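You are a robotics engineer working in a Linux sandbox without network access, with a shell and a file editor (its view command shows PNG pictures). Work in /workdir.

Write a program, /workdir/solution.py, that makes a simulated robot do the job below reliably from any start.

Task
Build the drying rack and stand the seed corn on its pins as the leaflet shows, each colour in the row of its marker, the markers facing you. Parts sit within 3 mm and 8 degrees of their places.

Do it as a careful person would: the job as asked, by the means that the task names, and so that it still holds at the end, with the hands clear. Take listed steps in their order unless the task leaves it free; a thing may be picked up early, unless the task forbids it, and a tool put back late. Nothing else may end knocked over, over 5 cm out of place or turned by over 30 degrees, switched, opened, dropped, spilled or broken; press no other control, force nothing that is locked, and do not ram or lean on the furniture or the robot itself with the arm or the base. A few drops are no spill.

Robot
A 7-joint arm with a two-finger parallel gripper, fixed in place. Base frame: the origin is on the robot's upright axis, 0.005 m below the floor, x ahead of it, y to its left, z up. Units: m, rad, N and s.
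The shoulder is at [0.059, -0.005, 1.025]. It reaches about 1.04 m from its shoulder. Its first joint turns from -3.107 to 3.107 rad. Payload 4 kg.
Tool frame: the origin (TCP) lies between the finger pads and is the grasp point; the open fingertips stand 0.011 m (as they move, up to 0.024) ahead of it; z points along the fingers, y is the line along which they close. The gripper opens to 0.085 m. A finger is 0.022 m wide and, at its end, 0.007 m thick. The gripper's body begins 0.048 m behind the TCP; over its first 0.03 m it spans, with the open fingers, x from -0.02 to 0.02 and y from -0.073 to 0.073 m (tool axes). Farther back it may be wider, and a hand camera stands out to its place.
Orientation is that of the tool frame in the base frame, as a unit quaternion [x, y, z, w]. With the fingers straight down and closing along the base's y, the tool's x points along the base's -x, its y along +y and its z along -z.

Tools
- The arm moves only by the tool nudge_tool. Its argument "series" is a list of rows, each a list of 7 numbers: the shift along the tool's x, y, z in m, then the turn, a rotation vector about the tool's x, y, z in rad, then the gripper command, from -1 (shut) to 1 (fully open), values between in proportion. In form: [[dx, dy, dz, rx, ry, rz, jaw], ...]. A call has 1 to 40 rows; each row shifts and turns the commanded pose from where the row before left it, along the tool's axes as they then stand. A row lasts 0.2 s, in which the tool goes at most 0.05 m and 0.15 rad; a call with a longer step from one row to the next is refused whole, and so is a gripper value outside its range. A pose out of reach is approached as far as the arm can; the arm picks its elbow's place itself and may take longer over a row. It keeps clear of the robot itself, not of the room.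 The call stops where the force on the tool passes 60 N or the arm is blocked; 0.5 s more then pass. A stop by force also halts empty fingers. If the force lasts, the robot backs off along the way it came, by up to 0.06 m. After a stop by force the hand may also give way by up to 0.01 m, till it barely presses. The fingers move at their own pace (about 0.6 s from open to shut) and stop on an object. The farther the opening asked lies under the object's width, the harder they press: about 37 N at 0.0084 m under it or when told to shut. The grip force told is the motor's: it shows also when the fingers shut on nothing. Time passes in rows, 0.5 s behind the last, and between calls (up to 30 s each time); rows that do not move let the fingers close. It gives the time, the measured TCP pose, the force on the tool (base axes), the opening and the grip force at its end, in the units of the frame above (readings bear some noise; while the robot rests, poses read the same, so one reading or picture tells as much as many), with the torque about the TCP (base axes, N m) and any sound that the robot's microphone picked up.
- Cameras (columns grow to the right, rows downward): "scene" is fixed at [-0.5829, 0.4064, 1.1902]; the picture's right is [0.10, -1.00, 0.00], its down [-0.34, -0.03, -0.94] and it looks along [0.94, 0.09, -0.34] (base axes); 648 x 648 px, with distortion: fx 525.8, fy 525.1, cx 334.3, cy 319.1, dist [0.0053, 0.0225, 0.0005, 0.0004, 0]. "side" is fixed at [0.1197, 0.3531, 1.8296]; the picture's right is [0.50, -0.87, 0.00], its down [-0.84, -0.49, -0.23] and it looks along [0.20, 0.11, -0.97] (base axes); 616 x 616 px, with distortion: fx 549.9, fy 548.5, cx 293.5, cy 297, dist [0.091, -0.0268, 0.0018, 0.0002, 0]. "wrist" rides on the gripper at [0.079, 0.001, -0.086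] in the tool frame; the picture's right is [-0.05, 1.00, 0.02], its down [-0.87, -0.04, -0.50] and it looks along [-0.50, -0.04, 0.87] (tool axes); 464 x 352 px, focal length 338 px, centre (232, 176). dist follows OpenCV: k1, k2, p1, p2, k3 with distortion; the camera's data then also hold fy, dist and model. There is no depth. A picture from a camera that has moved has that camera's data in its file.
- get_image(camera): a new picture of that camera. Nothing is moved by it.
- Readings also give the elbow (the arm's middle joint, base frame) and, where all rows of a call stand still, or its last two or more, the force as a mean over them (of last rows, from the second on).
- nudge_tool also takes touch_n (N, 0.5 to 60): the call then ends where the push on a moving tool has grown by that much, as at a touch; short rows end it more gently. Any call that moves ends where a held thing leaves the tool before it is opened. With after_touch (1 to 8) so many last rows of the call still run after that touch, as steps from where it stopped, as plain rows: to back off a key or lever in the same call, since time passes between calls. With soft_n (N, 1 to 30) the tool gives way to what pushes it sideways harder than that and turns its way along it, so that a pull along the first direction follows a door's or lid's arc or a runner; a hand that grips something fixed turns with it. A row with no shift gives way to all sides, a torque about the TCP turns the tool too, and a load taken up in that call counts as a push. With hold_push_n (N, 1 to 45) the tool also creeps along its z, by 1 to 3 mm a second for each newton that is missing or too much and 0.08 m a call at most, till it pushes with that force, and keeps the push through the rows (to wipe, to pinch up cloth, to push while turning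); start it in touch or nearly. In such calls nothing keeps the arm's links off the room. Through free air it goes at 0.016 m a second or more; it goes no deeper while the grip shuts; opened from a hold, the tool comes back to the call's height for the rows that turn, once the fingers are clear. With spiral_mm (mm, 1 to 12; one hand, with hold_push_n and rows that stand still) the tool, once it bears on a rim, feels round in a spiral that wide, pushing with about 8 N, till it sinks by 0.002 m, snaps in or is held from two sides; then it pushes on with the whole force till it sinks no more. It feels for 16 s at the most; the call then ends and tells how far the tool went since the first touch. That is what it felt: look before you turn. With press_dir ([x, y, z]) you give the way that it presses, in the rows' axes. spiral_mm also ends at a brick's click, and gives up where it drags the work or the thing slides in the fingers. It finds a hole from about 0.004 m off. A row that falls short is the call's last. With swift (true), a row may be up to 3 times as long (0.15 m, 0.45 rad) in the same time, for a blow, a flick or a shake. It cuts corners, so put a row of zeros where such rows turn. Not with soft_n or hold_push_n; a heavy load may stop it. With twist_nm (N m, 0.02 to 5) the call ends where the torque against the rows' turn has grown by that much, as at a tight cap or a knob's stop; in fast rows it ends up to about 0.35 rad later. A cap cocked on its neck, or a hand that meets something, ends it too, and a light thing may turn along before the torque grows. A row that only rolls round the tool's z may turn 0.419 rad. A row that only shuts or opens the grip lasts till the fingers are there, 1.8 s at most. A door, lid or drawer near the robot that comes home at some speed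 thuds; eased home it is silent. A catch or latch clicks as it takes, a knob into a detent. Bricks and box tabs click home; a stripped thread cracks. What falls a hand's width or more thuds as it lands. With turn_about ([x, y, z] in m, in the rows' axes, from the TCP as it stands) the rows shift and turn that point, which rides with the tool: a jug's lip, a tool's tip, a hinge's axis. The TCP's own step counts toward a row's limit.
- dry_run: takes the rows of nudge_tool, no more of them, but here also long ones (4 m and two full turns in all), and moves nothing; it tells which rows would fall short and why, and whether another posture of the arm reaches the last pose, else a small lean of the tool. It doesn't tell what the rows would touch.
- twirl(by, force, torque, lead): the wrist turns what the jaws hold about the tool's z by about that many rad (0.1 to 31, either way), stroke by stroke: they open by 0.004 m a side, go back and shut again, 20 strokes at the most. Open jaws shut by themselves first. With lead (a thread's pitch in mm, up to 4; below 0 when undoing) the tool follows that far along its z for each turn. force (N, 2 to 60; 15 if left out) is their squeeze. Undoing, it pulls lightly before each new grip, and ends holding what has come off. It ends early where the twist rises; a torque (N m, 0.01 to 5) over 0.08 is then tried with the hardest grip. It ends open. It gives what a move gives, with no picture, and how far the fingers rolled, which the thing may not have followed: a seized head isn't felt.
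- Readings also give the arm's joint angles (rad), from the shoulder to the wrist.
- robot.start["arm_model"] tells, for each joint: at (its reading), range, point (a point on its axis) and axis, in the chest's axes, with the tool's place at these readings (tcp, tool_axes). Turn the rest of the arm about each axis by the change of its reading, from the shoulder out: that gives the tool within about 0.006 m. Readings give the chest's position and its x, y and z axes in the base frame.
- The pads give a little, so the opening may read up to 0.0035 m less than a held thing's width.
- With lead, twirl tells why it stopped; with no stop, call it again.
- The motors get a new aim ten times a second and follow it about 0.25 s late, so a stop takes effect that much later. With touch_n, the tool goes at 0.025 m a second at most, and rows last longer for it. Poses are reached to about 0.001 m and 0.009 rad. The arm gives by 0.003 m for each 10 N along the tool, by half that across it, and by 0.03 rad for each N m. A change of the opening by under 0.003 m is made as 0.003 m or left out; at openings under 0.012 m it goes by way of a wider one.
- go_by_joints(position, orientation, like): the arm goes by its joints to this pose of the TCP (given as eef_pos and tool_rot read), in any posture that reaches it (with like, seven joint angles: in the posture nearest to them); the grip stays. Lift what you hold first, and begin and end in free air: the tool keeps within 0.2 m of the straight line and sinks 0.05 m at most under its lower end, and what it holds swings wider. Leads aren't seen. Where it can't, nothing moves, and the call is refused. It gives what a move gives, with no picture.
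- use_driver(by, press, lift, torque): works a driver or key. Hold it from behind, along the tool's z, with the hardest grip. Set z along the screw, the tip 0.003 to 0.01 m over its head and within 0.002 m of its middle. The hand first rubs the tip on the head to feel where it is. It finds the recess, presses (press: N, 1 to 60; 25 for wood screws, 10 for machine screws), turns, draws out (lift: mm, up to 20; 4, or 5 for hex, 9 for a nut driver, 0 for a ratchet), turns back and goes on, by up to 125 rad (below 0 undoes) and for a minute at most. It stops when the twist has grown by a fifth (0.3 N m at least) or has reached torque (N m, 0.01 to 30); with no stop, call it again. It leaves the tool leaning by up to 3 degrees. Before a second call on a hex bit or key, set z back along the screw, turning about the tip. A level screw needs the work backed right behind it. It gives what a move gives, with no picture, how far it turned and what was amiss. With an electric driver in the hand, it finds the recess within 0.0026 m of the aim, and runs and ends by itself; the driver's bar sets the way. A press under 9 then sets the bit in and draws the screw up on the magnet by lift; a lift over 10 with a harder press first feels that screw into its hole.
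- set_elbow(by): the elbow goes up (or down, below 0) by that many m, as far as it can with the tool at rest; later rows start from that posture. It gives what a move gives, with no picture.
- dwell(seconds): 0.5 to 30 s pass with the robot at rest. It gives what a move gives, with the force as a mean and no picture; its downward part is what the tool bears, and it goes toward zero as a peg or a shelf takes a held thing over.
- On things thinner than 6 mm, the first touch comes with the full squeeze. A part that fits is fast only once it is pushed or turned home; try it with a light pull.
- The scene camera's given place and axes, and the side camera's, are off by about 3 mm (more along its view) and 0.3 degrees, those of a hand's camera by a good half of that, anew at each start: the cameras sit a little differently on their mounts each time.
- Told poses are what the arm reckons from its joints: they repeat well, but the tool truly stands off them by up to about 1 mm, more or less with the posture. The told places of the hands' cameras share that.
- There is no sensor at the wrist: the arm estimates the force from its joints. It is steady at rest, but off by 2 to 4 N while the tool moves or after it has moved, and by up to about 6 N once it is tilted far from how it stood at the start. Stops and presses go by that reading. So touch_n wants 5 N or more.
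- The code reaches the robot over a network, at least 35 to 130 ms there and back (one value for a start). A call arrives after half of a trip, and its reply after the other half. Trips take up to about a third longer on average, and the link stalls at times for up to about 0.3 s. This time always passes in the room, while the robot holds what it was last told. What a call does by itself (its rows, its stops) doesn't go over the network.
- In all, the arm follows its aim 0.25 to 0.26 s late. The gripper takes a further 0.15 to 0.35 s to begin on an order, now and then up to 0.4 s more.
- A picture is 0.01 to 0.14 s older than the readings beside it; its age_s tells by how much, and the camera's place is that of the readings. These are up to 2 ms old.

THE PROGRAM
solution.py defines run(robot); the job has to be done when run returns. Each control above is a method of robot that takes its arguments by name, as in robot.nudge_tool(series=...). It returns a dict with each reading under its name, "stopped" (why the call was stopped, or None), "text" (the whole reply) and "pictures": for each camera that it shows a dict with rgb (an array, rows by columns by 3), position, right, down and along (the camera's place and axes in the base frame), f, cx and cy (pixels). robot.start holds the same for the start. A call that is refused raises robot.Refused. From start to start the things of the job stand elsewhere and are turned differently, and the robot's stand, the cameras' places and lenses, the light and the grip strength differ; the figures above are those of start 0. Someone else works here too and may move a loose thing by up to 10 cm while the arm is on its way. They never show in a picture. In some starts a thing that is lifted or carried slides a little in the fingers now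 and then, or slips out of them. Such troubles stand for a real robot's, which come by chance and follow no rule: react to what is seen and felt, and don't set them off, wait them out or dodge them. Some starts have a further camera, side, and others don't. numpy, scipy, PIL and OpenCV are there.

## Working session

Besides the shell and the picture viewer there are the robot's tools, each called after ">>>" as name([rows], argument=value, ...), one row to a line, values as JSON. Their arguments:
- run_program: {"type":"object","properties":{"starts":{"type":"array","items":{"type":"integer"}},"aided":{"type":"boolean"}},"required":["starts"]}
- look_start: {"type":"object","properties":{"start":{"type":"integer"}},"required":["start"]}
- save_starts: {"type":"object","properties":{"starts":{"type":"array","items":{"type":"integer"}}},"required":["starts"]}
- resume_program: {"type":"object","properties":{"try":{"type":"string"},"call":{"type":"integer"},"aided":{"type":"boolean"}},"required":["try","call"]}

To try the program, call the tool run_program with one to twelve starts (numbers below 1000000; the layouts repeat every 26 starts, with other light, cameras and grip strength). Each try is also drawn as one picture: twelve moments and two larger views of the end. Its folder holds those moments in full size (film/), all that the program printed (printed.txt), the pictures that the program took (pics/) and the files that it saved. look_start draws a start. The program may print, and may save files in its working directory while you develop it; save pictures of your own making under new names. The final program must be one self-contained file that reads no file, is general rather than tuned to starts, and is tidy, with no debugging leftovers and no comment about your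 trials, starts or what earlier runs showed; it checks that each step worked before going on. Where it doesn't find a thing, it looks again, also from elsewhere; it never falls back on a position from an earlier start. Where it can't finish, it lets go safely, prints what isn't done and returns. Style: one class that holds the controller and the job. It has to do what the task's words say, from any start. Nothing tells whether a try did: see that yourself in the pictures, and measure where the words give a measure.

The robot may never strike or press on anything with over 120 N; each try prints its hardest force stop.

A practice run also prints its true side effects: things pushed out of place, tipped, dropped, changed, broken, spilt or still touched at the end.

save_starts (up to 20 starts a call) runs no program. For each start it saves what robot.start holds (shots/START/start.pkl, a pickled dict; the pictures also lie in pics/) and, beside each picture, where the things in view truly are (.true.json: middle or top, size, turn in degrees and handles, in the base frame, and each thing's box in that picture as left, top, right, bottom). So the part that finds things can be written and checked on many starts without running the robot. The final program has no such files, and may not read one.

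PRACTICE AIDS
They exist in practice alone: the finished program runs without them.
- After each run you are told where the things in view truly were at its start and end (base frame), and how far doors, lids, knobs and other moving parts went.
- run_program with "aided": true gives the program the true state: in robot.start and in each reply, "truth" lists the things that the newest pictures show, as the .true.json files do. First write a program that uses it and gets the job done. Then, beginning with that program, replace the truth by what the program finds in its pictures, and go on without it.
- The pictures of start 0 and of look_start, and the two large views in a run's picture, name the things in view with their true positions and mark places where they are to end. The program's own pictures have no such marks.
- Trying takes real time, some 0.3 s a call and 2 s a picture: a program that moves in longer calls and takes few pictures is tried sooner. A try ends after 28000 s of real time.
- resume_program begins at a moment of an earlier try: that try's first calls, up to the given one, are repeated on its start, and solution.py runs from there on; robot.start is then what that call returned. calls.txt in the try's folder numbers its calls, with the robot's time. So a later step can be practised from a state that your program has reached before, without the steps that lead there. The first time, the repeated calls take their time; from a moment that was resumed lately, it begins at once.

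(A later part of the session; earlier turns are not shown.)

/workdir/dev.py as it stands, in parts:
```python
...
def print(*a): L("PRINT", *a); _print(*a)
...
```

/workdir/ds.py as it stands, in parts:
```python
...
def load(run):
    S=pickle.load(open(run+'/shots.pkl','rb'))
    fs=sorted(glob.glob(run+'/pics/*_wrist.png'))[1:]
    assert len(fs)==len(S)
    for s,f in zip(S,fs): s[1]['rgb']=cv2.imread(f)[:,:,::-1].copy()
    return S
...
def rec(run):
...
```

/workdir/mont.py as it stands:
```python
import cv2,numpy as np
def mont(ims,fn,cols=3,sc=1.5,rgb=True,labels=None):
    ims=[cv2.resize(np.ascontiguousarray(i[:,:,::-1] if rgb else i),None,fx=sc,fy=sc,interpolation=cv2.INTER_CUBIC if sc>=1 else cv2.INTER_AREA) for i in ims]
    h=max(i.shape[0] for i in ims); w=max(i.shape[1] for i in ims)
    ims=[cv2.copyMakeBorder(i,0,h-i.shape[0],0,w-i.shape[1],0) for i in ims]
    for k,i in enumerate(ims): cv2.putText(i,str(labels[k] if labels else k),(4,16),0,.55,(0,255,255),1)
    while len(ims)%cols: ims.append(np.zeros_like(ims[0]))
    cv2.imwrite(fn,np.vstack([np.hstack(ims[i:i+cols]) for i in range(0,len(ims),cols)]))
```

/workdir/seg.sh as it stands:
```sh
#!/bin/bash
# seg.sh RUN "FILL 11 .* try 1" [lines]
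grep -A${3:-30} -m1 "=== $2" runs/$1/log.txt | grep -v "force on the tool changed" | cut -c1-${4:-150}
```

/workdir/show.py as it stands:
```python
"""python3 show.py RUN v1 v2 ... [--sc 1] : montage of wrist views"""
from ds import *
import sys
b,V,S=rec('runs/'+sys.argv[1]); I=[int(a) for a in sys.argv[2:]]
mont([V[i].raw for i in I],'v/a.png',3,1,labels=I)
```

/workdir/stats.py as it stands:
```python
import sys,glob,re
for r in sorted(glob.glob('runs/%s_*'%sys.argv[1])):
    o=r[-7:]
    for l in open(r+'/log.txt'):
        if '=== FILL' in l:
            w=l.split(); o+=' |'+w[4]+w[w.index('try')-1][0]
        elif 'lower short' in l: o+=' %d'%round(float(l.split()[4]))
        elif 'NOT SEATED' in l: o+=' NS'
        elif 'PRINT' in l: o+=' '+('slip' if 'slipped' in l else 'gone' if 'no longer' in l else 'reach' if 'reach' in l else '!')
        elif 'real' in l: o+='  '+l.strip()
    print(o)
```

>>> run_program(starts=[38,39,40,41,42,43,44,45,46,47], aided=true)

```text
start 38: the program ran to its end; ended at 1302 s after 851 calls; force stops 0; side effects: none; picture: runs/011_start38/film.png
truly, at the start (base frame, m): drying rack base middle [0.389, 0.358, 0.74], turned -158.0 degrees; stepped side middle [0.186, 0.737, 0.781], turned 124.0 degrees; stepped side middle [0.209, 0.703, 0.781], turned 124.0 degrees; pin rail middle [0.233, 0.678, 0.758], turned -143.0 degrees; red name marker middle [0.573, 0.137, 0.763], turned 18.0 degrees; red corn ear middle [0.653, 0.089, 0.784], turned 99.0 degrees; red corn ear middle [0.542, 0.206, 0.784], turned 159.0 degrees; red corn ear middle [0.489, 0.1, 0.784], turned 80.0 degrees; pin rail middle [0.26, 0.638, 0.758], turned -141.0 degrees; yellow name marker middle [0.446, 0.084, 0.763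], turned 78.0 degrees; yellow corn ear middle [0.579, 0.245, 0.784], turned 87.0 degrees; yellow corn ear middle [0.614, 0.069, 0.784], turned 90.0 degrees; yellow corn ear middle [0.508, 0.057, 0.784], turned -54.0 degrees; pin rail middle [0.317, 0.574, 0.756], turned -166.0 degrees; blue name marker middle [0.36, 0.152, 0.756], turned 140.0 degrees; blue corn ear middle [0.748, 0.248, 0.777], turned 165.0 degrees
truly, at the end (base frame, m): drying rack base middle [0.373, 0.382, 0.74], turned 147.0 degrees; stepped side middle [0.264, 0.453, 0.781], turned -33.0 degrees; stepped side middle [0.482, 0.312, 0.781], turned -33.0 degrees; pin rail middle [0.373, 0.382, 0.806], turned 147.0 degrees; red name marker middle [0.265, 0.386, 0.805], turned -33.0 degrees; red corn ear middle [0.369, 0.32, 0.827], turned 108.0 degrees; red corn ear middle [0.317, 0.354, 0.827], turned -132.0 degrees; red corn ear middle [0.42, 0.286, 0.827], turned -150.0 degrees; pin rail middle [0.343, 0.336, 0.783], turned 147.0 degrees; yellow name marker middle [0.296, 0.432, 0.828], turned 146.0 degrees; yellow corn ear middle [0.347, 0.398, 0.85], turned 96.0 degrees; yellow corn ear middle [0.45, 0.331, 0.85], turned 130.0 degrees; yellow corn ear middle [0.399, 0.365, 0.85], turned -32.0 degrees; pin rail middle [0.403, 0.429, 0.829], turned -33.0 degrees; blue name marker middle [0.36, 0.152, 0.756], turned 140.0 degrees; blue corn ear middle [0.48, 0.379, 0.873], turned 85.0 degrees
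Trying again: the base is no longer where it was.
Trying again: no blue marker is within reach.
Trying again: no blue marker is within reach.
Trying again: the blue marker is no longer where it was.
Trying again: the fingers did not get hold of the blue marker.
Not in place: blue marker

start 39: the program ran to its end; ended at 165 s after 101 calls; force stops 0; side effects: none; picture: runs/011_start39/film.png
truly, at the start (base frame, m): drying rack base middle [0.353, 0.396, 0.757], turned -28.0 degrees; stepped side middle [0.045, 0.62, 0.797], turned 154.0 degrees; stepped side middle [0.081, 0.603, 0.797], turned 154.0 degrees; pin rail middle [0.113, 0.584, 0.775], turned -116.0 degrees; red name marker middle [0.582, 0.166, 0.78], turned 50.0 degrees; red corn ear middle [0.69, 0.201, 0.8], turned -36.0 degrees; red corn ear middle [0.48, 0.205, 0.8], turned -155.0 degrees; red corn ear middle [0.505, 0.114, 0.793], turned -136.0 degrees; pin rail middle [0.151, 0.562, 0.775], turned -117.0 degrees; yellow name marker middle [0.564, 0.066, 0.772], turned 17.0 degrees; yellow corn ear middle [0.587, 0.373, 0.793], turned 160.0 degrees; yellow corn ear middle [0.76, 0.31, 0.793], turned -112.0 degrees; yellow corn ear middle [0.735, 0.12, 0.763], turned -166.0 degrees; pin rail middle [0.194, 0.557, 0.775], turned -119.0 degrees; blue name marker middle [0.426, 0.183, 0.772], turned 69.0 degrees; blue corn ear middle [0.677, 0.268, 0.8], turned 126.0 degrees
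truly, at the end (base frame, m): drying rack base middle [0.353, 0.396, 0.757], turned -28.0 degrees; stepped side middle [0.045, 0.62, 0.797], turned 154.0 degrees; stepped side middle [0.081, 0.603, 0.797], turned 154.0 degrees; pin rail middle [0.113, 0.584, 0.775], turned -116.0 degrees; red name marker middle [0.582, 0.166, 0.78], turned 50.0 degrees; red corn ear middle [0.69, 0.201, 0.8], turned -36.0 degrees; red corn ear middle [0.48, 0.205, 0.8], turned -155.0 degrees; red corn ear middle [0.505, 0.114, 0.793], turned -136.0 degrees; pin rail middle [0.151, 0.562, 0.775], turned -117.0 degrees; yellow name marker middle [0.564, 0.066, 0.772], turned 17.0 degrees; yellow corn ear middle [0.587, 0.373, 0.793], turned 160.0 degrees; yellow corn ear middle [0.76, 0.31, 0.793], turned -112.0 degrees; yellow corn ear middle [0.735, 0.12, 0.763], turned -166.0 degrees; pin rail middle [0.194, 0.557, 0.775], turned -119.0 degrees; blue name marker middle [0.426, 0.183, 0.772], turned 69.0 degrees; blue corn ear middle [0.677, 0.268, 0.8], turned 126.0 degrees
Giving up: the rack's base was not found.
Not done: the rack is not built.

start 40: the program ran to its end; ended at 1051 s after 616 calls; force stops 0; side effects: none; picture: runs/011_start40/film.png
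truly, at the start (base frame, m): drying rack base middle [0.321, 0.451, 0.75], turned -42.0 degrees; stepped side middle [-0.001, 0.659, 0.791], turned 153.0 degrees; stepped side middle [0.036, 0.641, 0.791], turned 153.0 degrees; pin rail middle [0.074, 0.616, 0.768], turned -116.0 degrees; red name marker middle [0.577, 0.177, 0.773], turned -133.0 degrees; red corn ear middle [0.66, 0.331, 0.794], turned -105.0 degrees; red corn ear middle [0.495, 0.362, 0.794], turned 175.0 degrees; red corn ear middle [0.536, 0.264, 0.794], turned 146.0 degrees; pin rail middle [0.111, 0.603, 0.768], turned -117.0 degrees; yellow name marker middle [0.535, 0.201, 0.773], turned 95.0 degrees; yellow corn ear middle [0.484, 0.547, 0.787], turned -159.0 degrees; yellow corn ear middle [0.573, 0.315, 0.794], turned -11.0 degrees; yellow corn ear middle [0.528, 0.11, 0.787], turned -27.0 degrees; pin rail middle [0.151, 0.577, 0.768], turned -115.0 degrees; blue name marker middle [0.42, 0.23, 0.773], turned -107.0 degrees; blue corn ear middle [0.626, 0.445, 0.787], turned 82.0 degrees
truly, at the end (base frame, m): drying rack base middle [0.322, 0.452, 0.75], turned -43.0 degrees; stepped side middle [0.228, 0.54, 0.791], turned -43.0 degrees; stepped side middle [0.417, 0.364, 0.791], turned -43.0 degrees; pin rail middle [0.36, 0.493, 0.839], turned 137.0 degrees; red name marker middle [0.217, 0.474, 0.815], turned 137.0 degrees; red corn ear middle [0.351, 0.35, 0.836], turned -29.0 degrees; red corn ear middle [0.307, 0.391, 0.836], turned 163.0 degrees; red corn ear middle [0.263, 0.432, 0.836], turned -166.0 degrees; pin rail middle [0.323, 0.452, 0.816], turned 137.0 degrees; yellow name marker middle [0.255, 0.515, 0.838], turned -43.0 degrees; yellow corn ear middle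 [0.39, 0.39, 0.859], turned -172.0 degrees; yellow corn ear middle [0.3, 0.473, 0.859], turned -6.0 degrees; yellow corn ear middle [0.345, 0.432, 0.859], turned -40.0 degrees; pin rail middle [0.284, 0.412, 0.793], turned 137.0 degrees; blue name marker middle [0.292, 0.555, 0.861], turned 137.0 degrees; blue corn ear middle [0.428, 0.431, 0.882], turned -6.0 degrees
The rack is built and filled.

start 41: the program ran to its end; ended at 1133 s after 730 calls; force stops 0; side effects: none; picture: runs/011_start41/film.png
truly, at the start (base frame, m): drying rack base middle [0.216, 0.486, 0.74], turned -127.0 degrees; stepped side middle [-0.098, 0.693, 0.782], turned 148.0 degrees; stepped side middle [-0.063, 0.671, 0.782], turned 148.0 degrees; pin rail middle [-0.028, 0.66, 0.759], turned -120.0 degrees; yellow name marker middle [0.424, 0.267, 0.764], turned 117.0 degrees; yellow corn ear middle [0.592, 0.542, 0.777], turned -158.0 degrees; yellow corn ear middle [0.501, 0.127, 0.777], turned -147.0 degrees; yellow corn ear middle [0.617, 0.278, 0.777], turned -178.0 degrees; pin rail middle [0.009, 0.626, 0.759], turned -122.0 degrees; blue name marker middle [0.333, 0.245, 0.756], turned -23.0 degrees; blue corn ear middle [0.547, 0.413, 0.785], turned -129.0 degrees; blue corn ear middle [0.574, 0.204, 0.777], turned 24.0 degrees; blue corn ear middle [0.432, 0.323, 0.785], turned -85.0 degrees; pin rail middle [0.04, 0.596, 0.759], turned -124.0 degrees; red name marker middle [0.401, 0.207, 0.756], turned -72.0 degrees; red corn ear middle [0.44, 0.171, 0.777], turned 152.0 degrees
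truly, at the end (base frame, m): drying rack base middle [0.218, 0.486, 0.74], turned 163.0 degrees; stepped side middle [0.093, 0.523, 0.782], turned -17.0 degrees; stepped side middle [0.342, 0.449, 0.782], turned -17.0 degrees; pin rail middle [0.201, 0.433, 0.784], turned 163.0 degrees; yellow name marker middle [0.112, 0.459, 0.806], turned -14.0 degrees; yellow corn ear middle [0.289, 0.406, 0.827], turned -127.0 degrees; yellow corn ear middle [0.23, 0.423, 0.827], turned -26.0 degrees; yellow corn ear middle [0.171, 0.441, 0.827], turned -118.0 degrees; pin rail middle [0.218, 0.486, 0.807], turned 163.0 degrees; blue name marker middle [0.129, 0.513, 0.829], turned 169.0 degrees; blue corn ear middle [0.307, 0.459, 0.851], turned 8.0 degrees; blue corn ear middle [0.188, 0.496, 0.851], turned 159.0 degrees; blue corn ear middle [0.248, 0.478, 0.851], turned 51.0 degrees; pin rail middle [0.233, 0.54, 0.83], turned 163.0 degrees; red name marker middle [0.144, 0.567, 0.853], turned 163.0 degrees; red corn ear middle [0.203, 0.549, 0.874], turned 152.0 degrees
The rack is built and filled.

start 42: the program ran to its end; ended at 1268 s after 803 calls; force stops 0; side effects: none; picture: runs/011_start42/film.png
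truly, at the start (base frame, m): drying rack base middle [0.277, 0.505, 0.753], turned -138.0 degrees; stepped side middle [-0.038, 0.761, 0.793], turned 136.0 degrees; stepped side middle [-0.009, 0.733, 0.793], turned 136.0 degrees; pin rail middle [0.011, 0.7, 0.771], turned -131.0 degrees; blue name marker middle [0.361, 0.282, 0.768], turned 154.0 degrees; blue corn ear middle [0.589, 0.508, 0.789], turned -154.0 degrees; blue corn ear middle [0.445, 0.362, 0.797], turned 142.0 degrees; blue corn ear middle [0.364, 0.375, 0.789], turned -132.0 degrees; pin rail middle [0.051, 0.675, 0.771], turned -134.0 degrees; yellow name marker middle [0.427, 0.298, 0.776], turned 101.0 degrees; yellow corn ear middle [0.505, 0.548, 0.789], turned 0.0 degrees; yellow corn ear middle [0.408, 0.242, 0.789], turned -138.0 degrees; yellow corn ear middle [0.528, 0.301, 0.797], turned 71.0 degrees; pin rail middle [0.091, 0.651, 0.771], turned -137.0 degrees; red name marker middle [0.458, 0.168, 0.753], turned 159.0 degrees; red corn ear middle [0.62, 0.363, 0.797], turned 120.0 degrees
truly, at the end (base frame, m): drying rack base middle [0.28, 0.542, 0.753], turned 160.0 degrees; stepped side middle [0.16, 0.586, 0.793], turned -20.0 degrees; stepped side middle [0.399, 0.499, 0.793], turned -20.0 degrees; pin rail middle [0.298, 0.593, 0.84], turned 160.0 degrees; blue name marker middle [0.176, 0.521, 0.817], turned 160.0 degrees; blue corn ear middle [0.345, 0.459, 0.838], turned -76.0 degrees; blue corn ear middle [0.289, 0.479, 0.838], turned -124.0 degrees; blue corn ear middle [0.232, 0.501, 0.838], turned -67.0 degrees; pin rail middle [0.28, 0.542, 0.818], turned 160.0 degrees; yellow name marker middle [0.195, 0.574, 0.84], turned -20.0 degrees; yellow corn ear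 middle [0.365, 0.511, 0.861], turned 64.0 degrees; yellow corn ear middle [0.251, 0.553, 0.861], turned -75.0 degrees; yellow corn ear middle [0.307, 0.532, 0.861], turned 120.0 degrees; pin rail middle [0.261, 0.491, 0.795], turned 160.0 degrees; red name marker middle [0.214, 0.624, 0.863], turned 160.0 degrees; red corn ear middle [0.382, 0.563, 0.883], turned 153.0 degrees
The rack is built and filled.

start 43: the program ran to its end; ended at 1484 s after 1007 calls; force stops 0; side effects: vac hose red was pushed out of place; picture: runs/011_start43/film.png
truly, at the start (base frame, m): drying rack base middle [0.274, 0.485, 0.756], turned -123.0 degrees; stepped side middle [-0.092, 0.674, 0.796], turned 158.0 degrees; stepped side middle [-0.056, 0.659, 0.796], turned 158.0 degrees; pin rail middle [-0.017, 0.643, 0.774], turned -112.0 degrees; blue name marker middle [0.396, 0.271, 0.779], turned -49.0 degrees; blue corn ear middle [0.588, 0.49, 0.792], turned 125.0 degrees; blue corn ear middle [0.464, 0.333, 0.799], turned 151.0 degrees; blue corn ear middle [0.408, 0.347, 0.799], turned -89.0 degrees; pin rail middle [0.021, 0.635, 0.774], turned -112.0 degrees; yellow name marker middle [0.547, 0.162, 0.772], turned 161.0 degrees; yellow corn ear middle [0.513, 0.435, 0.799], turned 35.0 degrees; yellow corn ear middle [0.42, 0.19, 0.792], turned -45.0 degrees; yellow corn ear middle [0.527, 0.306, 0.799], turned 59.0 degrees; pin rail middle [0.056, 0.613, 0.774], turned -112.0 degrees; red name marker middle [0.447, 0.239, 0.779], turned -100.0 degrees; red corn ear middle [0.66, 0.434, 0.792], turned 170.0 degrees
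truly, at the end (base frame, m): drying rack base middle [0.271, 0.49, 0.756], turned -22.0 degrees; stepped side middle [0.387, 0.443, 0.796], turned -22.0 degrees; stepped side middle [0.155, 0.536, 0.796], turned -22.0 degrees; pin rail middle [0.271, 0.49, 0.82], turned 158.0 degrees; blue name marker middle [0.168, 0.473, 0.82], turned 158.0 degrees; blue corn ear middle [0.278, 0.43, 0.84], turned 172.0 degrees; blue corn ear middle [0.333, 0.406, 0.84], turned -118.0 degrees; blue corn ear middle [0.224, 0.451, 0.84], turned -28.0 degrees; pin rail middle [0.292, 0.539, 0.842], turned 158.0 degrees; yellow name marker middle [0.189, 0.523, 0.842], turned 158.0 degrees; yellow corn ear middle [0.298, 0.479, 0.862], turned 172.0 degrees; yellow corn ear middle [0.354, 0.456, 0.862], turned -59.0 degrees; yellow corn ear middle [0.243, 0.501, 0.862], turned 121.0 degrees; pin rail middle [0.251, 0.44, 0.798], turned 158.0 degrees; red name marker middle [0.209, 0.573, 0.864], turned 113.0 degrees; red corn ear middle [0.374, 0.505, 0.884], turned -98.0 degrees
Trying again: the red marker did not go home.
Trying again: no red marker is within reach.
Trying again: no red marker is within reach.
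Trying again: no red marker is within reach.
Trying again: no red marker is within reach.
Trying again: no red marker is within reach.
Not in place: red marker

start 44: the program ran to its end; ended at 1200 s after 767 calls; force stops 0; side effects: none; picture: runs/011_start44/film.png
truly, at the start (base frame, m): drying rack base middle [0.361, 0.517, 0.753], turned 37.0 degrees; stepped side middle [0.165, 0.772, 0.793], turned 123.0 degrees; stepped side middle [0.187, 0.738, 0.793], turned 123.0 degrees; pin rail middle [0.215, 0.711, 0.771], turned -149.0 degrees; red name marker middle [0.589, 0.117, 0.768], turned -143.0 degrees; red corn ear middle [0.518, 0.063, 0.789], turned -80.0 degrees; red corn ear middle [0.566, 0.343, 0.796], turned -102.0 degrees; red corn ear middle [0.666, 0.204, 0.796], turned -165.0 degrees; pin rail middle [0.234, 0.679, 0.771], turned -146.0 degrees; yellow name marker middle [0.494, 0.122, 0.768], turned 75.0 degrees; yellow corn ear middle [0.623, 0.384, 0.796], turned -4.0 degrees; yellow corn ear middle [0.763, 0.28, 0.789], turned 174.0 degrees; yellow corn ear middle [0.533, 0.165, 0.796], turned 137.0 degrees; pin rail middle [0.256, 0.642, 0.771], turned -149.0 degrees; blue name marker middle [0.461, 0.233, 0.776], turned 21.0 degrees; blue corn ear middle [0.738, 0.333, 0.789], turned 45.0 degrees
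truly, at the end (base frame, m): drying rack base middle [0.394, 0.474, 0.753], turned -33.0 degrees; stepped side middle [0.289, 0.544, 0.793], turned -33.0 degrees; stepped side middle [0.499, 0.405, 0.793], turned -34.0 degrees; pin rail middle [0.424, 0.52, 0.84], turned 147.0 degrees; red name marker middle [0.288, 0.479, 0.817], turned 146.0 degrees; red corn ear middle [0.437, 0.38, 0.838], turned -83.0 degrees; red corn ear middle [0.388, 0.413, 0.838], turned 28.0 degrees; red corn ear middle [0.338, 0.446, 0.838], turned -109.0 degrees; pin rail middle [0.393, 0.475, 0.817], turned 146.0 degrees; yellow name marker middle [0.319, 0.525, 0.839], turned -33.0 degrees; yellow corn ear middle [0.418, 0.459, 0.86], turned 67.0 degrees; yellow corn ear middle [0.468, 0.425, 0.86], turned -100.0 degrees; yellow corn ear middle [0.368, 0.491, 0.86], turned -168.0 degrees; pin rail middle [0.363, 0.429, 0.795], turned 147.0 degrees; blue name marker middle [0.349, 0.569, 0.862], turned -34.0 degrees; blue corn ear middle [0.498, 0.471, 0.882], turned 132.0 degrees
The rack is built and filled.

start 45: the program ran to its end; ended at 1183 s after 686 calls; force stops 0; side effects: none; picture: runs/011_start45/film.png
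truly, at the start (base frame, m): drying rack base middle [0.515, 0.283, 0.743], turned -72.0 degrees; stepped side middle [0.26, 0.613, 0.785], turned 117.0 degrees; stepped side middle [0.279, 0.576, 0.785], turned 117.0 degrees; pin rail middle [0.299, 0.537, 0.761], turned -153.0 degrees; blue name marker middle [0.472, 0.076, 0.743], turned -157.0 degrees; blue corn ear middle [0.735, 0.075, 0.788], turned -71.0 degrees; blue corn ear middle [0.729, -0.102, 0.749], turned -159.0 degrees; blue corn ear middle [0.535, 0.057, 0.788], turned 132.0 degrees; pin rail middle [0.317, 0.508, 0.761], turned -153.0 degrees; yellow name marker middle [0.564, -0.154, 0.759], turned 113.0 degrees; yellow corn ear middle [0.721, 0.189, 0.78], turned 61.0 degrees; yellow corn ear middle [0.686, 0.043, 0.788], turned -87.0 degrees; yellow corn ear middle [0.812, 0.025, 0.78], turned -150.0 degrees; pin rail middle [0.336, 0.463, 0.761], turned -153.0 degrees; red name marker middle [0.62, -0.096, 0.767], turned 35.0 degrees; red corn ear middle [0.575, -0.039, 0.788], turned -120.0 degrees
truly, at the end (base frame, m): drying rack base middle [0.515, 0.283, 0.743], turned -72.0 degrees; stepped side middle [0.476, 0.407, 0.785], turned -72.0 degrees; stepped side middle [0.555, 0.158, 0.785], turned -72.0 degrees; pin rail middle [0.515, 0.282, 0.81], turned 108.0 degrees; blue name marker middle [0.433, 0.354, 0.809], turned 108.0 degrees; blue corn ear middle [0.471, 0.236, 0.83], turned 48.0 degrees; blue corn ear middle [0.49, 0.176, 0.83], turned 32.0 degrees; blue corn ear middle [0.453, 0.294, 0.83], turned 178.0 degrees; pin rail middle [0.569, 0.3, 0.833], turned 108.0 degrees; yellow name marker middle [0.487, 0.371, 0.832], turned -72.0 degrees; yellow corn ear middle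 [0.524, 0.253, 0.854], turned 61.0 degrees; yellow corn ear middle [0.506, 0.311, 0.854], turned -86.0 degrees; yellow corn ear middle [0.542, 0.193, 0.854], turned -119.0 degrees; pin rail middle [0.462, 0.265, 0.787], turned 107.0 degrees; red name marker middle [0.54, 0.389, 0.856], turned -72.0 degrees; red corn ear middle [0.596, 0.212, 0.877], turned -134.0 degrees
The rack is built and filled.

start 46: the program ran to its end; ended at 1244 s after 763 calls; force stops 0; side effects: none; picture: runs/011_start46/film.png
truly, at the start (base frame, m): drying rack base middle [0.254, 0.535, 0.755], turned -58.0 degrees; stepped side middle [-0.084, 0.717, 0.795], turned 156.0 degrees; stepped side middle [-0.048, 0.7, 0.795], turned 156.0 degrees; pin rail middle [-0.015, 0.687, 0.772], turned -114.0 degrees; red name marker middle [0.437, 0.126, 0.77], turned 85.0 degrees; red corn ear middle [0.491, 0.181, 0.79], turned -67.0 degrees; red corn ear middle [0.414, 0.38, 0.798], turned 149.0 degrees; red corn ear middle [0.371, 0.167, 0.79], turned -113.0 degrees; pin rail middle [0.027, 0.667, 0.772], turned -114.0 degrees; yellow name marker middle [0.399, 0.252, 0.777], turned -148.0 degrees; yellow corn ear middle [0.454, 0.427, 0.798], turned 48.0 degrees; yellow corn ear middle [0.46, 0.341, 0.798], turned -72.0 degrees; yellow corn ear middle [0.495, 0.253, 0.798], turned 34.0 degrees; pin rail middle [0.073, 0.659, 0.772], turned -116.0 degrees; blue name marker middle [0.295, 0.244, 0.77], turned -37.0 degrees; blue corn ear middle [0.527, 0.463, 0.79], turned 62.0 degrees
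truly, at the end (base frame, m): drying rack base middle [0.255, 0.537, 0.755], turned -17.0 degrees; stepped side middle [0.135, 0.575, 0.795], turned -17.0 degrees; stepped side middle [0.375, 0.5, 0.795], turned -17.0 degrees; pin rail middle [0.271, 0.59, 0.841], turned -17.0 degrees; red name marker middle [0.154, 0.514, 0.818], turned 163.0 degrees; red corn ear middle [0.211, 0.496, 0.839], turned -4.0 degrees; red corn ear middle [0.268, 0.477, 0.839], turned -73.0 degrees; red corn ear middle [0.325, 0.459, 0.839], turned -125.0 degrees; pin rail middle [0.24, 0.487, 0.796], turned 163.0 degrees; yellow name marker middle [0.17, 0.564, 0.841], turned 163.0 degrees; yellow corn ear middle [0.341, 0.51, 0.861], turned 141.0 degrees; yellow corn ear middle [0.227, 0.546, 0.861], turned -9.0 degrees; yellow corn ear middle [0.284, 0.528, 0.861], turned 96.0 degrees; pin rail middle [0.256, 0.537, 0.819], turned 163.0 degrees; blue name marker middle [0.186, 0.616, 0.863], turned 161.0 degrees; blue corn ear middle [0.3, 0.581, 0.883], turned 64.0 degrees
Trying again: the red marker slipped out of the fingers.
The rack is built and filled.

start 47: the program ran to its end; ended at 1216 s after 765 calls; force stops 0; side effects: none; picture: runs/011_start47/film.png
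truly, at the start (base frame, m): drying rack base middle [0.591, 0.226, 0.747], turned -174.0 degrees; stepped side middle [0.546, 0.606, 0.788], turned 96.0 degrees; stepped side middle [0.551, 0.565, 0.788], turned 96.0 degrees; pin rail middle [0.555, 0.523, 0.765], turned -174.0 degrees; blue name marker middle [0.517, 0.022, 0.763], turned -3.0 degrees; blue corn ear middle [0.831, -0.028, 0.783], turned -154.0 degrees; blue corn ear middle [0.501, -0.205, 0.783], turned 134.0 degrees; blue corn ear middle [0.505, -0.033, 0.791], turned 138.0 degrees; pin rail middle [0.553, 0.484, 0.765], turned -170.0 degrees; yellow name marker middle [0.583, -0.072, 0.77], turned -74.0 degrees; yellow corn ear middle [0.737, 0.025, 0.791], turned -138.0 degrees; yellow corn ear middle [0.564, -0.12, 0.791], turned -89.0 degrees; yellow corn ear middle [0.625, -0.158, 0.791], turned -94.0 degrees; pin rail middle [0.601, 0.424, 0.765], turned 179.0 degrees; red name marker middle [0.48, -0.108, 0.763], turned -111.0 degrees; red corn ear middle [0.566, -0.201, 0.783], turned -163.0 degrees
truly, at the end (base frame, m): drying rack base middle [0.591, 0.217, 0.747], turned 122.0 degrees; stepped side middle [0.524, 0.326, 0.788], turned -58.0 degrees; stepped side middle [0.66, 0.108, 0.788], turned -58.0 degrees; pin rail middle [0.638, 0.246, 0.835], turned 122.0 degrees; blue name marker middle [0.496, 0.264, 0.812], turned -55.0 degrees; blue corn ear middle [0.593, 0.109, 0.833], turned -101.0 degrees; blue corn ear middle [0.561, 0.161, 0.833], turned -96.0 degrees; blue corn ear middle [0.528, 0.213, 0.833], turned -152.0 degrees; pin rail middle [0.592, 0.217, 0.812], turned 122.0 degrees; yellow name marker middle [0.545, 0.293, 0.835], turned 122.0 degrees; yellow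 corn ear middle [0.608, 0.191, 0.855], turned -99.0 degrees; yellow corn ear middle [0.576, 0.242, 0.855], turned -20.0 degrees; yellow corn ear middle [0.641, 0.139, 0.855], turned 17.0 degrees; pin rail middle [0.545, 0.187, 0.79], turned 122.0 degrees; red name marker middle [0.59, 0.323, 0.857], turned 122.0 degrees; red corn ear middle [0.622, 0.271, 0.878], turned -139.0 degrees
Trying again: the yellow ear slipped out of the fingers.
Trying again: the blue ear is no longer where it was.
The rack is built and filled.
```

```bash
cd /workdir && python3 stats.py 011 | cut -c1-330; cat runs/011_start39/log.txt | cut -c1-200 | head -20; grep -v "force on the tool ch" runs/011_start38/log.txt | sed -n 4,40p | cut -c1-150
```

```text
start38 gone |0s 1 |1s 1 |2r 1 |3r 2 |4r 1 |5m reach |5m reach |5m gone |5m ! |6m 0 |7m 4 |8e 0 |9e 0 |10e 0 |11e 0 |12e 4 |13e 1 |14e 1 |15e 0 |16e 1 !  850 1302s real 1282 cpu 112
start39 ! !  85 165s real 213 cpu 37
start40 |0s 10 12 10 -1 |1s 5 0 |2r 1 |3r 1 |4r 2 2 2 |5m 2 |6m 2 |7m 1 |8e 1 |9e 1 |10e 0 |11e 1 |12e 1 |13e 2 |14e 0 |15e 0 |16e 2 !  616 1051s real 1090 cpu 82
start41 |0s 0 |1s 2 |2r 1 |3r 0 |4r 0 |5m 1 |6m 2 |7m 2 |8e 0 |9e 1 |10e 0 |11e 0 |12e 2 |13e 2 |14e 2 |15e 1 |16e 1 !  719 1133s real 1155 cpu 88
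start42 |0s 7 9 2 NS |0s NS -1 |1s -1 NS |1s NS 0 |2r 0 |3r 0 |4r 0 |5m -1 |5m 0 |5m 0 |6m 0 |7m 1 |8e 1 |9e 0 |10e 2 |11e -1 |12e 0 |13e 1 |14e 1 |15e 1 |16e 1 !  802 1268s real 1262 cpu 91
start43 |0s 0 |1s 4 4 2 |2r 0 |3r 1 |4r 0 |5m 1 |6m 1 |7m 0 |8e 1 |9e 1 |10e 1 |11e 1 |12e 2 |13e 2 |14e 1 |15e 1 |16e 2 NS NS NS |5m 23 23 23 24 ! -8 |5m reach |5m reach |5m reach |5m reach |5m reach |6m NS 1 |7m NS 0 !  998 1484s real 1619 cpu 117
start44 |0s 7 0 |1s 5 1 NS |1s NS 0 |2r 1 |3r 0 |4r 0 |5m 0 |6m 0 |7m 1 |8e 1 |9e 1 |10e 2 |11e -1 |12e -5 |13e 1 |14e 1 |15e 0 |16e 1 !  764 1200s real 1214 cpu 86
start45 |0s -1 |1s -1 |2r 1 |3r 1 |4r 0 |5m 1 |6m 4 |7m 0 |7m 0 |7m 2 |8e 0 |9e 1 |10e 1 |11e 0 |12e 1 |13e 2 |14e 1 |15e 2 |16e 0 |16e 0 !  686 1183s real 1210 cpu 96
start46 |0s 0 |1s 1 |2r 1 |3r 0 |4r 0 |5m 4 |6m 2 |7m slip |7m 0 |7m 2 |7m 0 |8e 1 |9e 0 |10e 0 |11e 0 |12e 2 |13e 2 |14e 0 |15e 1 |16e 2 !  758 1244s real 1214 cpu 89
start47 |0s 7 9 8 |1s 6 4 -1 |2r 0 |3r 0 |4r 0 |5m 1 |6m 0 |7m 0 |8e 0 |9e 1 |10e 1 |11e 1 |12e slip |12e -1 |13e -1 |13e 1 |14e 0 |15e 0 |16e gone |16e 0 !  765 1216s real 1204 cpu 103
1 0s UNWIND [-0.84  0.56 -1.44  1.48  0.56  1.58  2.58] look_at
2 3s    >> nudge_tool {} out of reach, approached as far as the arm can: row 6 (row 6: joint 6 at its end (1 is at the shoulder); short by 0.031 m and 0.0 rad)
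3 5s    >> nudge_tool {} out of reach, approached as far as the arm can: row 4 (row 4: joint 6 at its end (1 is at the shoulder); short by 0.005 m and 0.105 rad)
10 18s cal 0.73 0.947 [358.0 394.4 695.5 | yaw 152.18 tilt 0.00] 
24 51s   f#0 measure_base base v8 0.21 d [17.7  0.9  2.5] [0.  0.  0.2] 
24 51s cal 0.38 0.943 [372.8 393.7 706.6 | yaw 152.23 tilt 0.00] 
28 60s UNWIND [ 1.17  0.34 -1.21  1.52  0.48  1.   -0.38] look_at
32 67s cal 0.51 0.990 [-144.1 673.5 732.4 | yaw 142.50 tilt 0.00] 
32 67s UNWIND [ 1.6   0.74 -1.8   1.53  1.08  1.37 -0.8 ] look_at
34 77s    >> nudge_tool {} out of reach, approached as far as the arm can: row 5 (row 5: the arm would meet the robot's body; short by 0.005 m and 0.105 rad)
36 85s UNWIND [-1.13  0.4  -1.32  1.53  0.56  1.02 -0.45] look_at
42 97s cal 0.52 0.948 [752.7 50.9 732.7 | yaw 52.64 tilt 0.00] 
45 113s UNWIND [ 1.59  0.74 -1.8   1.52  1.08  1.36 -0.8 ] look_at
47 116s    >> nudge_tool {} out of reach, approached as far as the arm can: row 5 (row 5: the arm would meet the robot's body; short by 0.006 m and 0.105 rad)
48 117s    >> nudge_tool {} out of reach, approached as far as the arm can: row 4 (row 4: the arm would meet the robot's body; short by 0.029 m and 0.07 rad)
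48 117s UNWIND [ 1.92  0.74 -1.58  1.14  0.87  1.72 -0.6 ] travel
50 119s    >> nudge_tool {} out of reach, approached as far as the arm can: row 1 (row 1: the arm would meet the robot's body; short by 0.004 m and 0.087 rad)
51 120s    >> nudge_tool {} out of reach, approached as far as the arm can: row 3 (row 3: the arm would meet the robot's body; short by 0.032 m and 0.087 rad)
51 120s UNWIND [ 1.92  0.75 -1.58  1.14  0.87  1.72 -0.6 ] travel
53 122s    >> nudge_tool {} out of reach, approached as far as the arm can: row 1 (row 1: the arm would meet the robot's body; short by 0.005 m and 0.087 rad)
55 87s hunt s#0 leaflet white 1 v9-24 ['0.93'] 
55 87s hunt s#1 ear red 3 v9-22 ['0.90', '0.88', '0.87'] 
55 87s hunt s#2 ear yellow 3 v9-22 ['0.92', '0.91', '0.89'] 
55 87s hunt s#3 ear blue 3 v9-22 ['0.88', '0.84', '0.83'] 
55 87s hunt s#4 side wood 2 v9-22 ['0.84', '0.81'] 
55 87s hunt s#5 rail wood 3 v9-22 ['0.89', '0.88', '0.86'] 
55 87s hunt s#6 marker red 1 v9-22 ['0.88'] 
55 87s hunt s#7 marker yellow 1 v9-22 ['0.89'] 
55 87s hunt s#8 marker blue 1 v9-22 [] MISSING
85 152s hunt s#9 marker blue 1 v9-38 [] MISSING
87 160s   f#1 read_leaflet leaflet v39 0.95 d [-0.4  0.1 -0.6] [ 0.  -0.   0.1] 
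87 160s leaflet (('red', 'yellow', 'blue'), ('blue', 'yellow', 'red')) v39
92 165s drag s#10 17 [388.5 358.2 729.7 | yaw 22.32 tilt 0.00] [380.5 374.2 729.7 | yaw -42.68 tilt 0.00]
96 174s   f#3 track_rack base v42 0.20 d [ 1.7  0.8 -0. ] [-0.   0.  -0.2] 
96 174s PRINT Trying again: the base is no longer where it was.
101 184s   f#4 track_rack base v44 0.20 d [-5.7 -1.2 -0.1] [-0.  -0.  -1.5] 
105 189s drag s#11 15 [324.0 425.9 729.8 | yaw 22.06 tilt 0.00] [372.0 381.9 729.8 | yaw -32.94 tilt 0.00]
116 206s   f#7 drag_base base v48 0.92 d [-2.3  1.6  0.2] [ 0.   0.  -0.7] TRUE[-0.3  0.5 -1.3] t0
118 208s   f#8 drag_base base v49 0.92 d [0.4 1.5 0.1] [ 0.   0.  -0.4] TRUE[-0.3  0.8 -1.5] t0
120 208s   f#9 drag_base base v50 0.93 d [-0.6  0.6  0.2] [ 0.   0.  -0.4] TRUE[-0.2  0.8 -1.4] t0
122 209s   f#10 drag_base base v51 0.91 d [-0.1  0.1  0. ] [0.  0.  0.2] TRUE[ 0.4  1.  -1.5] t0
124 211s   f#11 drag_base base v52 0.92 d [ 2.5 -4.2  0.1] [0.  0.  1.6] TRUE[-0.2  0.5 -1.5] t0
126 213s   f#12 drag_base base v53 0.91 d [ 1.8 -2.7  0.2] [0.  0.  1.1] TRUE[-0.8  0.4 -1.4] t0
128 214s   f#13 drag_base base v54 0.88 d [-0.6 -0.2  0. ] [0. 0. 0.] TRUE[-0.2  0.6 -1.5] t0
130 216s   f#14 drag_base base v55 0.89 d [-0.9  0.8 -0. ] [ 0.   0.  -0.2] TRUE[-0.3  0.9 -1.6] t0
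132 218s   f#15 drag_base base v56 0.87 d [ 0.  -0.2 -0. ] [-0.   0.  -0.3] TRUE[-0.3  0.9 -1.6] t0
134 220s   f#16 drag_base base v57 0.87 d [-0.3  0.3 -0. ] [0.  0.  0.2] TRUE[ 0.2  0.3 -1.6] t0
136 222s   f#17 drag_base base v58 0.88 d [-0.1 -0.5 -0.3] [-0. -0.  0.] TRUE[-0.8  1.  -1.8] t0
138 223s   f#18 drag_base base v59 0.85 d [-0.1 -0.1 -0.2] [ 0.  -0.   0.1] TRUE[-0.5  1.  -1.7] t0
140 225s   f#19 drag_base base v60 0.84 d [-1.   0.3 -0.1] [ 0.  -0.   0.1] TRUE[-1.2  0.6 -1.7] t0
142 227s   f#20 drag_base base v61 0.88 d [-0.2 -0.4 -0.2] [ 0. -0. -0.] TRUE[-1.   0.8 -1.7] t0
144 228s   f#21 drag_base base v62 0.84 d [-0.4 -1.2 -0.3] [ 0.  -0.   0.5] TRUE[-1.1  1.  -1.9] t0
146 229s   f#22 drag_base base v63 0.86 d [-0.  -0.4 -0.4] [ 0.  -0.   0.2] TRUE[-1.   0.5 -1.9] t0
156 242s === FILL 0 side try 1 s#12
164 251s pick s#13 side [209.5 703.6 738.4 | yaw -145.56 tilt 0.14] cost 1.5 gap 4/37 lean 0/0 strain 0.3/0.0 [58.  0. 71.]
168 261s   f#33 pick side v69 0.87 d [-0.4  0.1 -0.4] [ 0.  -0.1 -0.1] TRUE[-0.5 -0.5 -0.7] t0
173 269s   held w 9.6 33.5
```

```bash
cd /workdir && export OMP_NUM_THREADS=1 && ./seg.sh 011_start43 "FILL 16 .* try 1" 52 170; cat > t1.py <<'E'
from ds import *
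import sys
for r in sorted(glob.glob('runs/011_*')):
    meta,S=pickle.load(open(r+'/rec.pkl','rb')); last={}; o=''
    for i,m in enumerate(meta):
        for t in m[3] or []:
            if 'marker' in t['name'] and t['centre'][2]>.8 and m[2]>.02:
                k=t['name'][0]
                if k in last and last[k]!=t['yaw']: o+=' %d:%s%+d'%(m[4],k,t['yaw']-last[k])
                last[k]=t['yaw']
    print(r[-2:],o)
E
python3 t1.py; python3 show.py 011_start39 0 1 2 3 4 5
```

```text
678 1041s === FILL 16 blue ear try 1 s#42
686 1050s pick s#43 blue ear [462.7 332.7 756.5 | yaw -23.78 tilt 0.01] cost 0.2 gap 40/10 lean 10/10 strain 0.0/0.0 [-2. -1. 54.]
690 1056s   f#337 pick blue ear v199 0.84 d [ 1.   0.2 -0.2] [0.  0.1 0. ] TRUE[-0.3 -0.1  1.1] t0
695 1065s   held w 29.2 26.3
698 1070s   hold f#338 v200 0.58 0.63 0.68 foot [-0.2 -0.   0.6] rot 0.1 TRUE[0.2 0.9 0.5] t0 -> TRUE[0.1 0.9 1.1] t0
701 1076s   lower short 2.0 xy [-0.3 -0.1] F [-1.0, 0.2, 3.2] 
702 1076s   hold f#343 v201 0.50 0.55 0.55 foot [0. 0. 0.] rot 0.0 TRUE[ 0.   0.8 -0.7] t0 -> TRUE[ 0.   0.8 -0.7] t0
710 1086s   seat blue ear ok [-0.9 -0.9 0.3 | yaw 89.87 tilt 0.41] f#347 v203 0.93
714 1091s   f#349 check_seat red marker v204 0.49 d [ 0.1  2.  -4.6] [ -1.1   1.3 -14.4] TRUE[ 1.5  1.3 -4.3] t0
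714 1091s   seat red marker NOT SEATED [-1.4 2.2 -3.7 | yaw -15.05 tilt 1.70] f#349 v205 0.49
714 1091s   seat yellow marker NOT SEATED [0.0 -0.0 1.0 | yaw 6.99 tilt 0.80] f#350 v205 0.91
714 1091s   seat blue marker NOT SEATED [-0.7 -0.3 -0.0 | yaw 12.94 tilt 1.37] f#351 v205 0.90
714 1091s   seat red ear ok [1.0 -0.4 -0.1 | yaw 44.74 tilt 0.15] f#352 v205 0.92
714 1091s   seat red ear ok [0.2 -0.2 -0.0 | yaw 0.22 tilt 0.12] f#353 v205 0.92
714 1091s   seat red ear ok [1.4 -0.6 0.2 | yaw 90.19 tilt 0.26] f#354 v205 0.91
714 1091s   seat yellow ear ok [-0.7 0.6 0.4 | yaw 60.62 tilt 0.39] f#355 v205 0.86
714 1091s   seat yellow ear ok [-0.6 -0.3 0.6 | yaw 134.65 tilt 0.41] f#356 v205 0.90
714 1091s   seat yellow ear ok [-0.1 0.3 1.3 | yaw -15.03 tilt 0.94] f#357 v205 0.88
714 1091s   seat blue ear ok [-0.7 0.6 1.1 | yaw 59.92 tilt 0.19] f#358 v205 0.92
714 1091s   seat blue ear ok [-0.9 0.6 2.4 | yaw 44.92 tilt 0.31] f#359 v205 0.92
714 1091s   seat blue ear ok [-0.6 -1.0 0.7 | yaw 89.87 tilt 0.38] f#360 v205 0.92
714 1091s === FILL 5 red marker try 2 s#44
722 1098s   f#361 inspect red marker v206 0.45 d [-0.  -2.5  3.1] [-0.2 -0.1 -6.4] TRUE[-0.8  0.6 -1.2] t0
728 1104s hunt s#45 marker red 1 v206-211 [] MISSING
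742 1123s UNWIND [ 1.23  0.38 -1.17  1.64  0.64  0.88 -0.46] look_at
747 1129s UNWIND [ 1.74  0.82 -0.93  0.87  0.84  1.19 -0.33] look_at
752 1136s UNWIND [ 1.44  0.82 -0.94  0.88  0.85  1.18 -0.33] look_at
766 1153s hunt s#46 marker red 1 v206-225 ['0.65'] 
773 1164s   f#364 inspect red marker v226 0.60 d [-0.2 -0.3 -3. ] [ 0.5 -0.2  7.1] 
773 1164s pick s#47 red marker [827.8 332.5 748.5 | yaw 63.14 tilt 0.01] cost 2.0 gap 40/6 lean 40/40 strain 0.3/0.1 [-9.  0. 51.]
777 1172s   f#366 pick red marker v229 0.57 d [-1.1 -2.1  0. ] [ 0.  -0.   0.2] 
782 1179s   held w 4.8 26.8
785 1187s   hold f#367 v230 0.00 0.00 0.00 foot [0. 0. 0.] rot 0.0  -> 
785 1187s   f#371 insert rail v230 0.00 d [0. 0. 0.] [0. 0. 0.] TRUE[-0.4 -0.6  0.1] t0
788 1191s   lower short 22.9 xy [0.  1.5] F [2.0, -1.1, 1.1] JAM
790 1192s   hold f#372 v231 0.00 0.00 0.00 foot [0. 0. 0.] rot 0.0  -> 
790 1192s   f#376 insert rail v231 0.00 d [0. 0. 0.] [0. 0. 0.] TRUE[-0.1 -0.7  0. ] t0
793 1196s   lower short 23.3 xy [-0.   0.3] F [2.8, -1.1, 1.5] JAM
795 1197s   hold f#377 v232 0.00 0.00 0.00 foot [0. 0. 0.] rot 0.0  -> 
795 1197s   f#381 insert rail v232 0.00 d [0. 0. 0.] [0. 0. 0.] TRUE[-1.2 -1.  -0.1] t0
798 1201s   lower short 22.8 xy [-0.3  0.6] F [2.5, -0.4, -0.2] JAM
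800 1203s   hold f#382 v233 0.00 0.00 0.00 foot [0. 0. 0.] rot 0.0  -> 
803 1207s   lower short 23.6 xy [-0.1  0.5] F [1.9, -1.3, 2.2] JAM
804 1208s PRINT Trying again: the red marker did not go home.
807 1213s   hold f#387 v234 0.00 0.00 0.00 foot [0. 0. 0.] rot 0.0  -> 
810 1218s   lower short -7.8 xy [-0.1 -0.1] F [1.6, -2.0, 1.3] 
816 1228s UNWIND [ 0.19  0.26 -0.96  1.76  0.3   0.7  -0.05] look_at
821 1236s   seat red ear ok [1.2 -0.2 0.1 | yaw 44.74 tilt 0.12] f#391 v236 0.89
38  489:y-1
39 
40 
41  444:b+1 444:r-1 450:y+3 613:b+5
42  399:r-10 436:r+70
43  360:r-52 515:y+5 676:b+14 816:r+7 960:y-6 992:b-14
44  494:b-1
45  359:b+18 384:r-1 430:r+1
46  420:r-168 461:r+222 520:b-1 582:r+1
47  356:b-1 665:b+1 696:b+3
```

View /workdir/v/a.png

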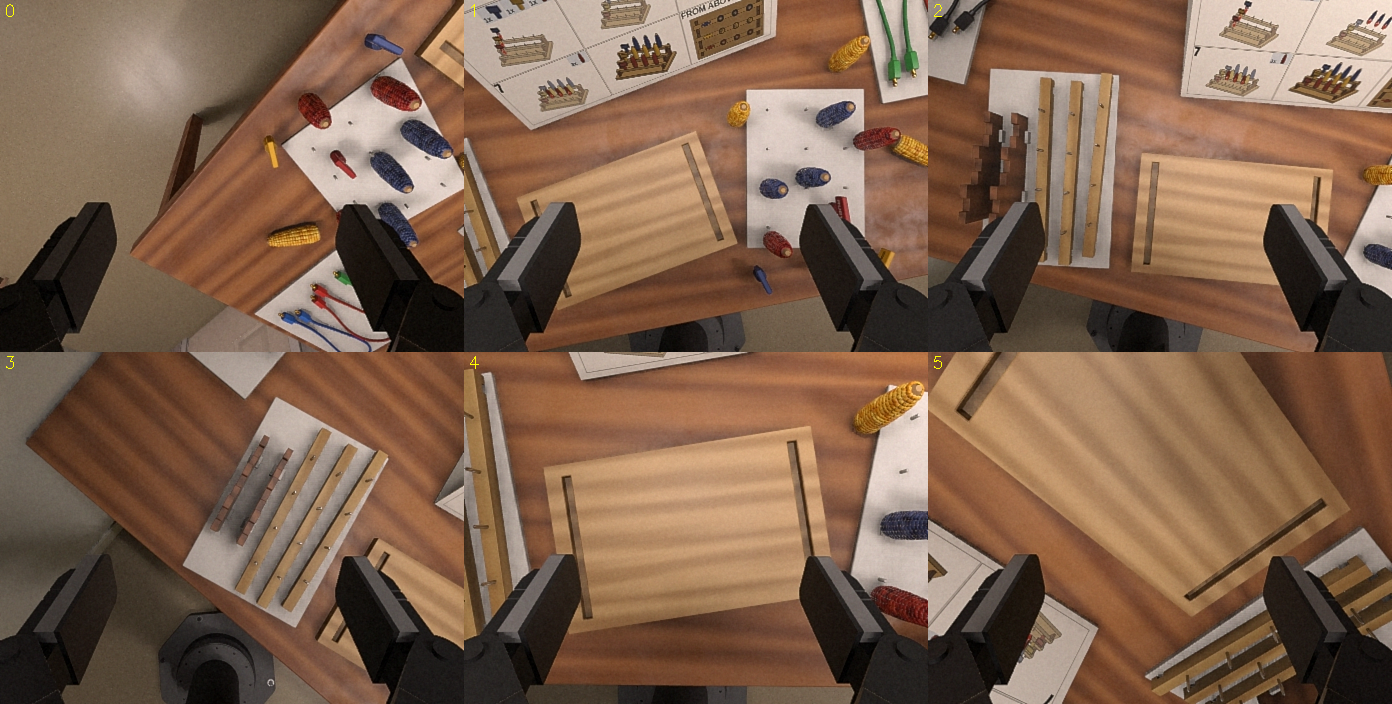

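```bash
cd /workdir && export OMP_NUM_THREADS=1 && awk '($1>=325&&$1<=372)||($1>=490&&$1<=516)||($1>=650&&$1<=677)' runs/011_start43/log.txt | grep -v "force on the tool ch" | cut -c1-160; cat > t1.py <<'E'
from ds import *
b,V,S=rec('runs/011_start43'); meta,_=pickle.load(open('runs/011_start43/rec.pkl','rb')); I=[]
for n in (360,515,676):
    i=[m[4] for m in meta].index(n); I+=[i-1,i]; print(i,[(m[4],[t['yaw'] for t in m[3] if 'marker' in t['name']]) for m in meta[i-6:i+1]])
mont([V[i].raw for i in I],'v/a.png',2,1,labels=I)
E
python3 t1.py
```

```text
330 505s   seat red marker ok [-0.4 0.7 1.0 | yaw -0.60 tilt 0.77] f#124 v100 0.91
330 505s === FILL 6 yellow marker try 1 s#22
338 516s pick s#23 yellow marker [546.1 161.2 748.7 | yaw -18.94 tilt 0.04] cost 0.0 gap 40/10 lean 0/0 strain 0.0/0.0 [ 0.  0. 51.]
342 522s   f#133 pick yellow marker v104 0.90 d [0.5 0.1 0. ] [-0.   0.  -0.8] TRUE[-0.1 -0.8  0. ] t0
347 529s   held w 7.2 27.0
350 534s   hold f#134 v105 0.78 0.81 0.80 foot [-0.4 -0.   0.5] rot 0.4 TRUE[ 0.5 -0.6  0.2] t0 -> TRUE[ 0.3 -0.6  0.7] t0
353 540s   lower short 1.4 xy [-0.3  0.7] F [0.4, -1.5, 1.7] 
354 540s   hold f#139 v106 0.88 0.88 0.91 foot [-0.1 -0.1  0.2] rot 0.1 TRUE[-0.1 -1.3 -0.6] t1 -> TRUE[-0.1 -1.3 -0.4] t1
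362 553s   seat yellow marker ok [-1.0 0.4 1.0 | yaw 0.10 tilt 0.46] f#143 v108 0.91
362 553s === FILL 7 blue marker try 1 s#24
370 562s pick s#25 blue marker [395.0 270.0 756.4 | yaw 131.01 tilt 0.02] cost 0.0 gap 20/10 lean 0/0 strain 0.0/0.0 [ 0.  0. 51.]
499 761s pick s#33 yellow ear [526.0 305.2 756.4 | yaw -23.78 tilt 0.02] cost 0.0 gap 40/10 lean 0/0 strain 0.0/0.0 [ 0.  0. 55.]
503 769s   f#246 pick yellow ear v147 0.89 d [ 0.9 -0.1 -0.1] [-0.  0.  0.] TRUE[ 0.3 -0.8  1. ] t0
508 778s   held w 28.8 26.2
511 782s   hold f#247 v148 0.70 0.79 0.79 foot [ 0.   0.  -0.4] rot 0.1 TRUE[0.1 0.  0.2] t1 -> TRUE[ 0.1 -0.  -0.2] t1
514 788s   lower short 1.0 xy [0.1 0.5] F [0.4, -2.8, 4.0] 
515 788s   hold f#252 v149 0.72 0.79 0.78 foot [-0.1  0.1  0.9] rot 0.1 TRUE[ 0.2 -0.5 -0.4] t1 -> TRUE[ 0.1 -0.4  0.5] t1
654 1003s pick s#41 blue ear [587.2 489.6 748.6 | yaw -23.78 tilt 0.03] cost 0.5 gap 39/9 lean 20/20 strain 0.0/0.0 [-1. -5. 54.]
658 1009s   f#324 pick blue ear v191 0.87 d [ 0.8  0.8 -0.1] [-0.  0. -0.] TRUE[0.3 0.3 0.3] t0
663 1018s   held w 28.4 26.8
666 1024s   hold f#325 v192 0.69 0.80 0.83 foot [-0.4  0.   0.2] rot 0.3 TRUE[-0.3  0.3  0.2] t0 -> TRUE[-0.5  0.4  0.3] t0
669 1030s   lower short 0.9 xy [-0.3  1.1] F [2.0, -1.0, 3.2] 
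670 1030s   hold f#330 v193 0.74 0.74 0.82 foot [-0.1  0.   0.4] rot 0.1 TRUE[-0.3  0.8 -0.5] t0 -> TRUE[-0.4  0.8 -0. ] t0
107 [(333, [-49.0, 161.0, 158.0]), (335, [-49.0, 161.0, 158.0]), (338, [-49.0, 161.0, 158.0]), (342, [-49.0, 161.0, 158.0]), (350, [-49.0, 158.0, 158.0]), (354, [-49.0, 159.0, 158.0]), (360, [-49.0, 159.0, 106.0])]
149 [(493, [158.0, 159.0, 106.0]), (495, [158.0, 159.0, 106.0]), (497, [158.0, 159.0, 106.0]), (499, [158.0, 159.0, 106.0]), (503, [158.0, 159.0, 106.0]), (511, [158.0, 159.0, 106.0]), (515, [158.0, 164.0, 106.0])]
194 [(649, [158.0, 164.0, 106.0]), (651, [158.0, 164.0, 106.0]), (654, [158.0, 164.0, 106.0]), (658, [158.0, 164.0, 106.0]), (666, [158.0, 164.0, 106.0]), (670, [158.0, 164.0, 106.0]), (676, [172.0, 164.0, 106.0])]
```

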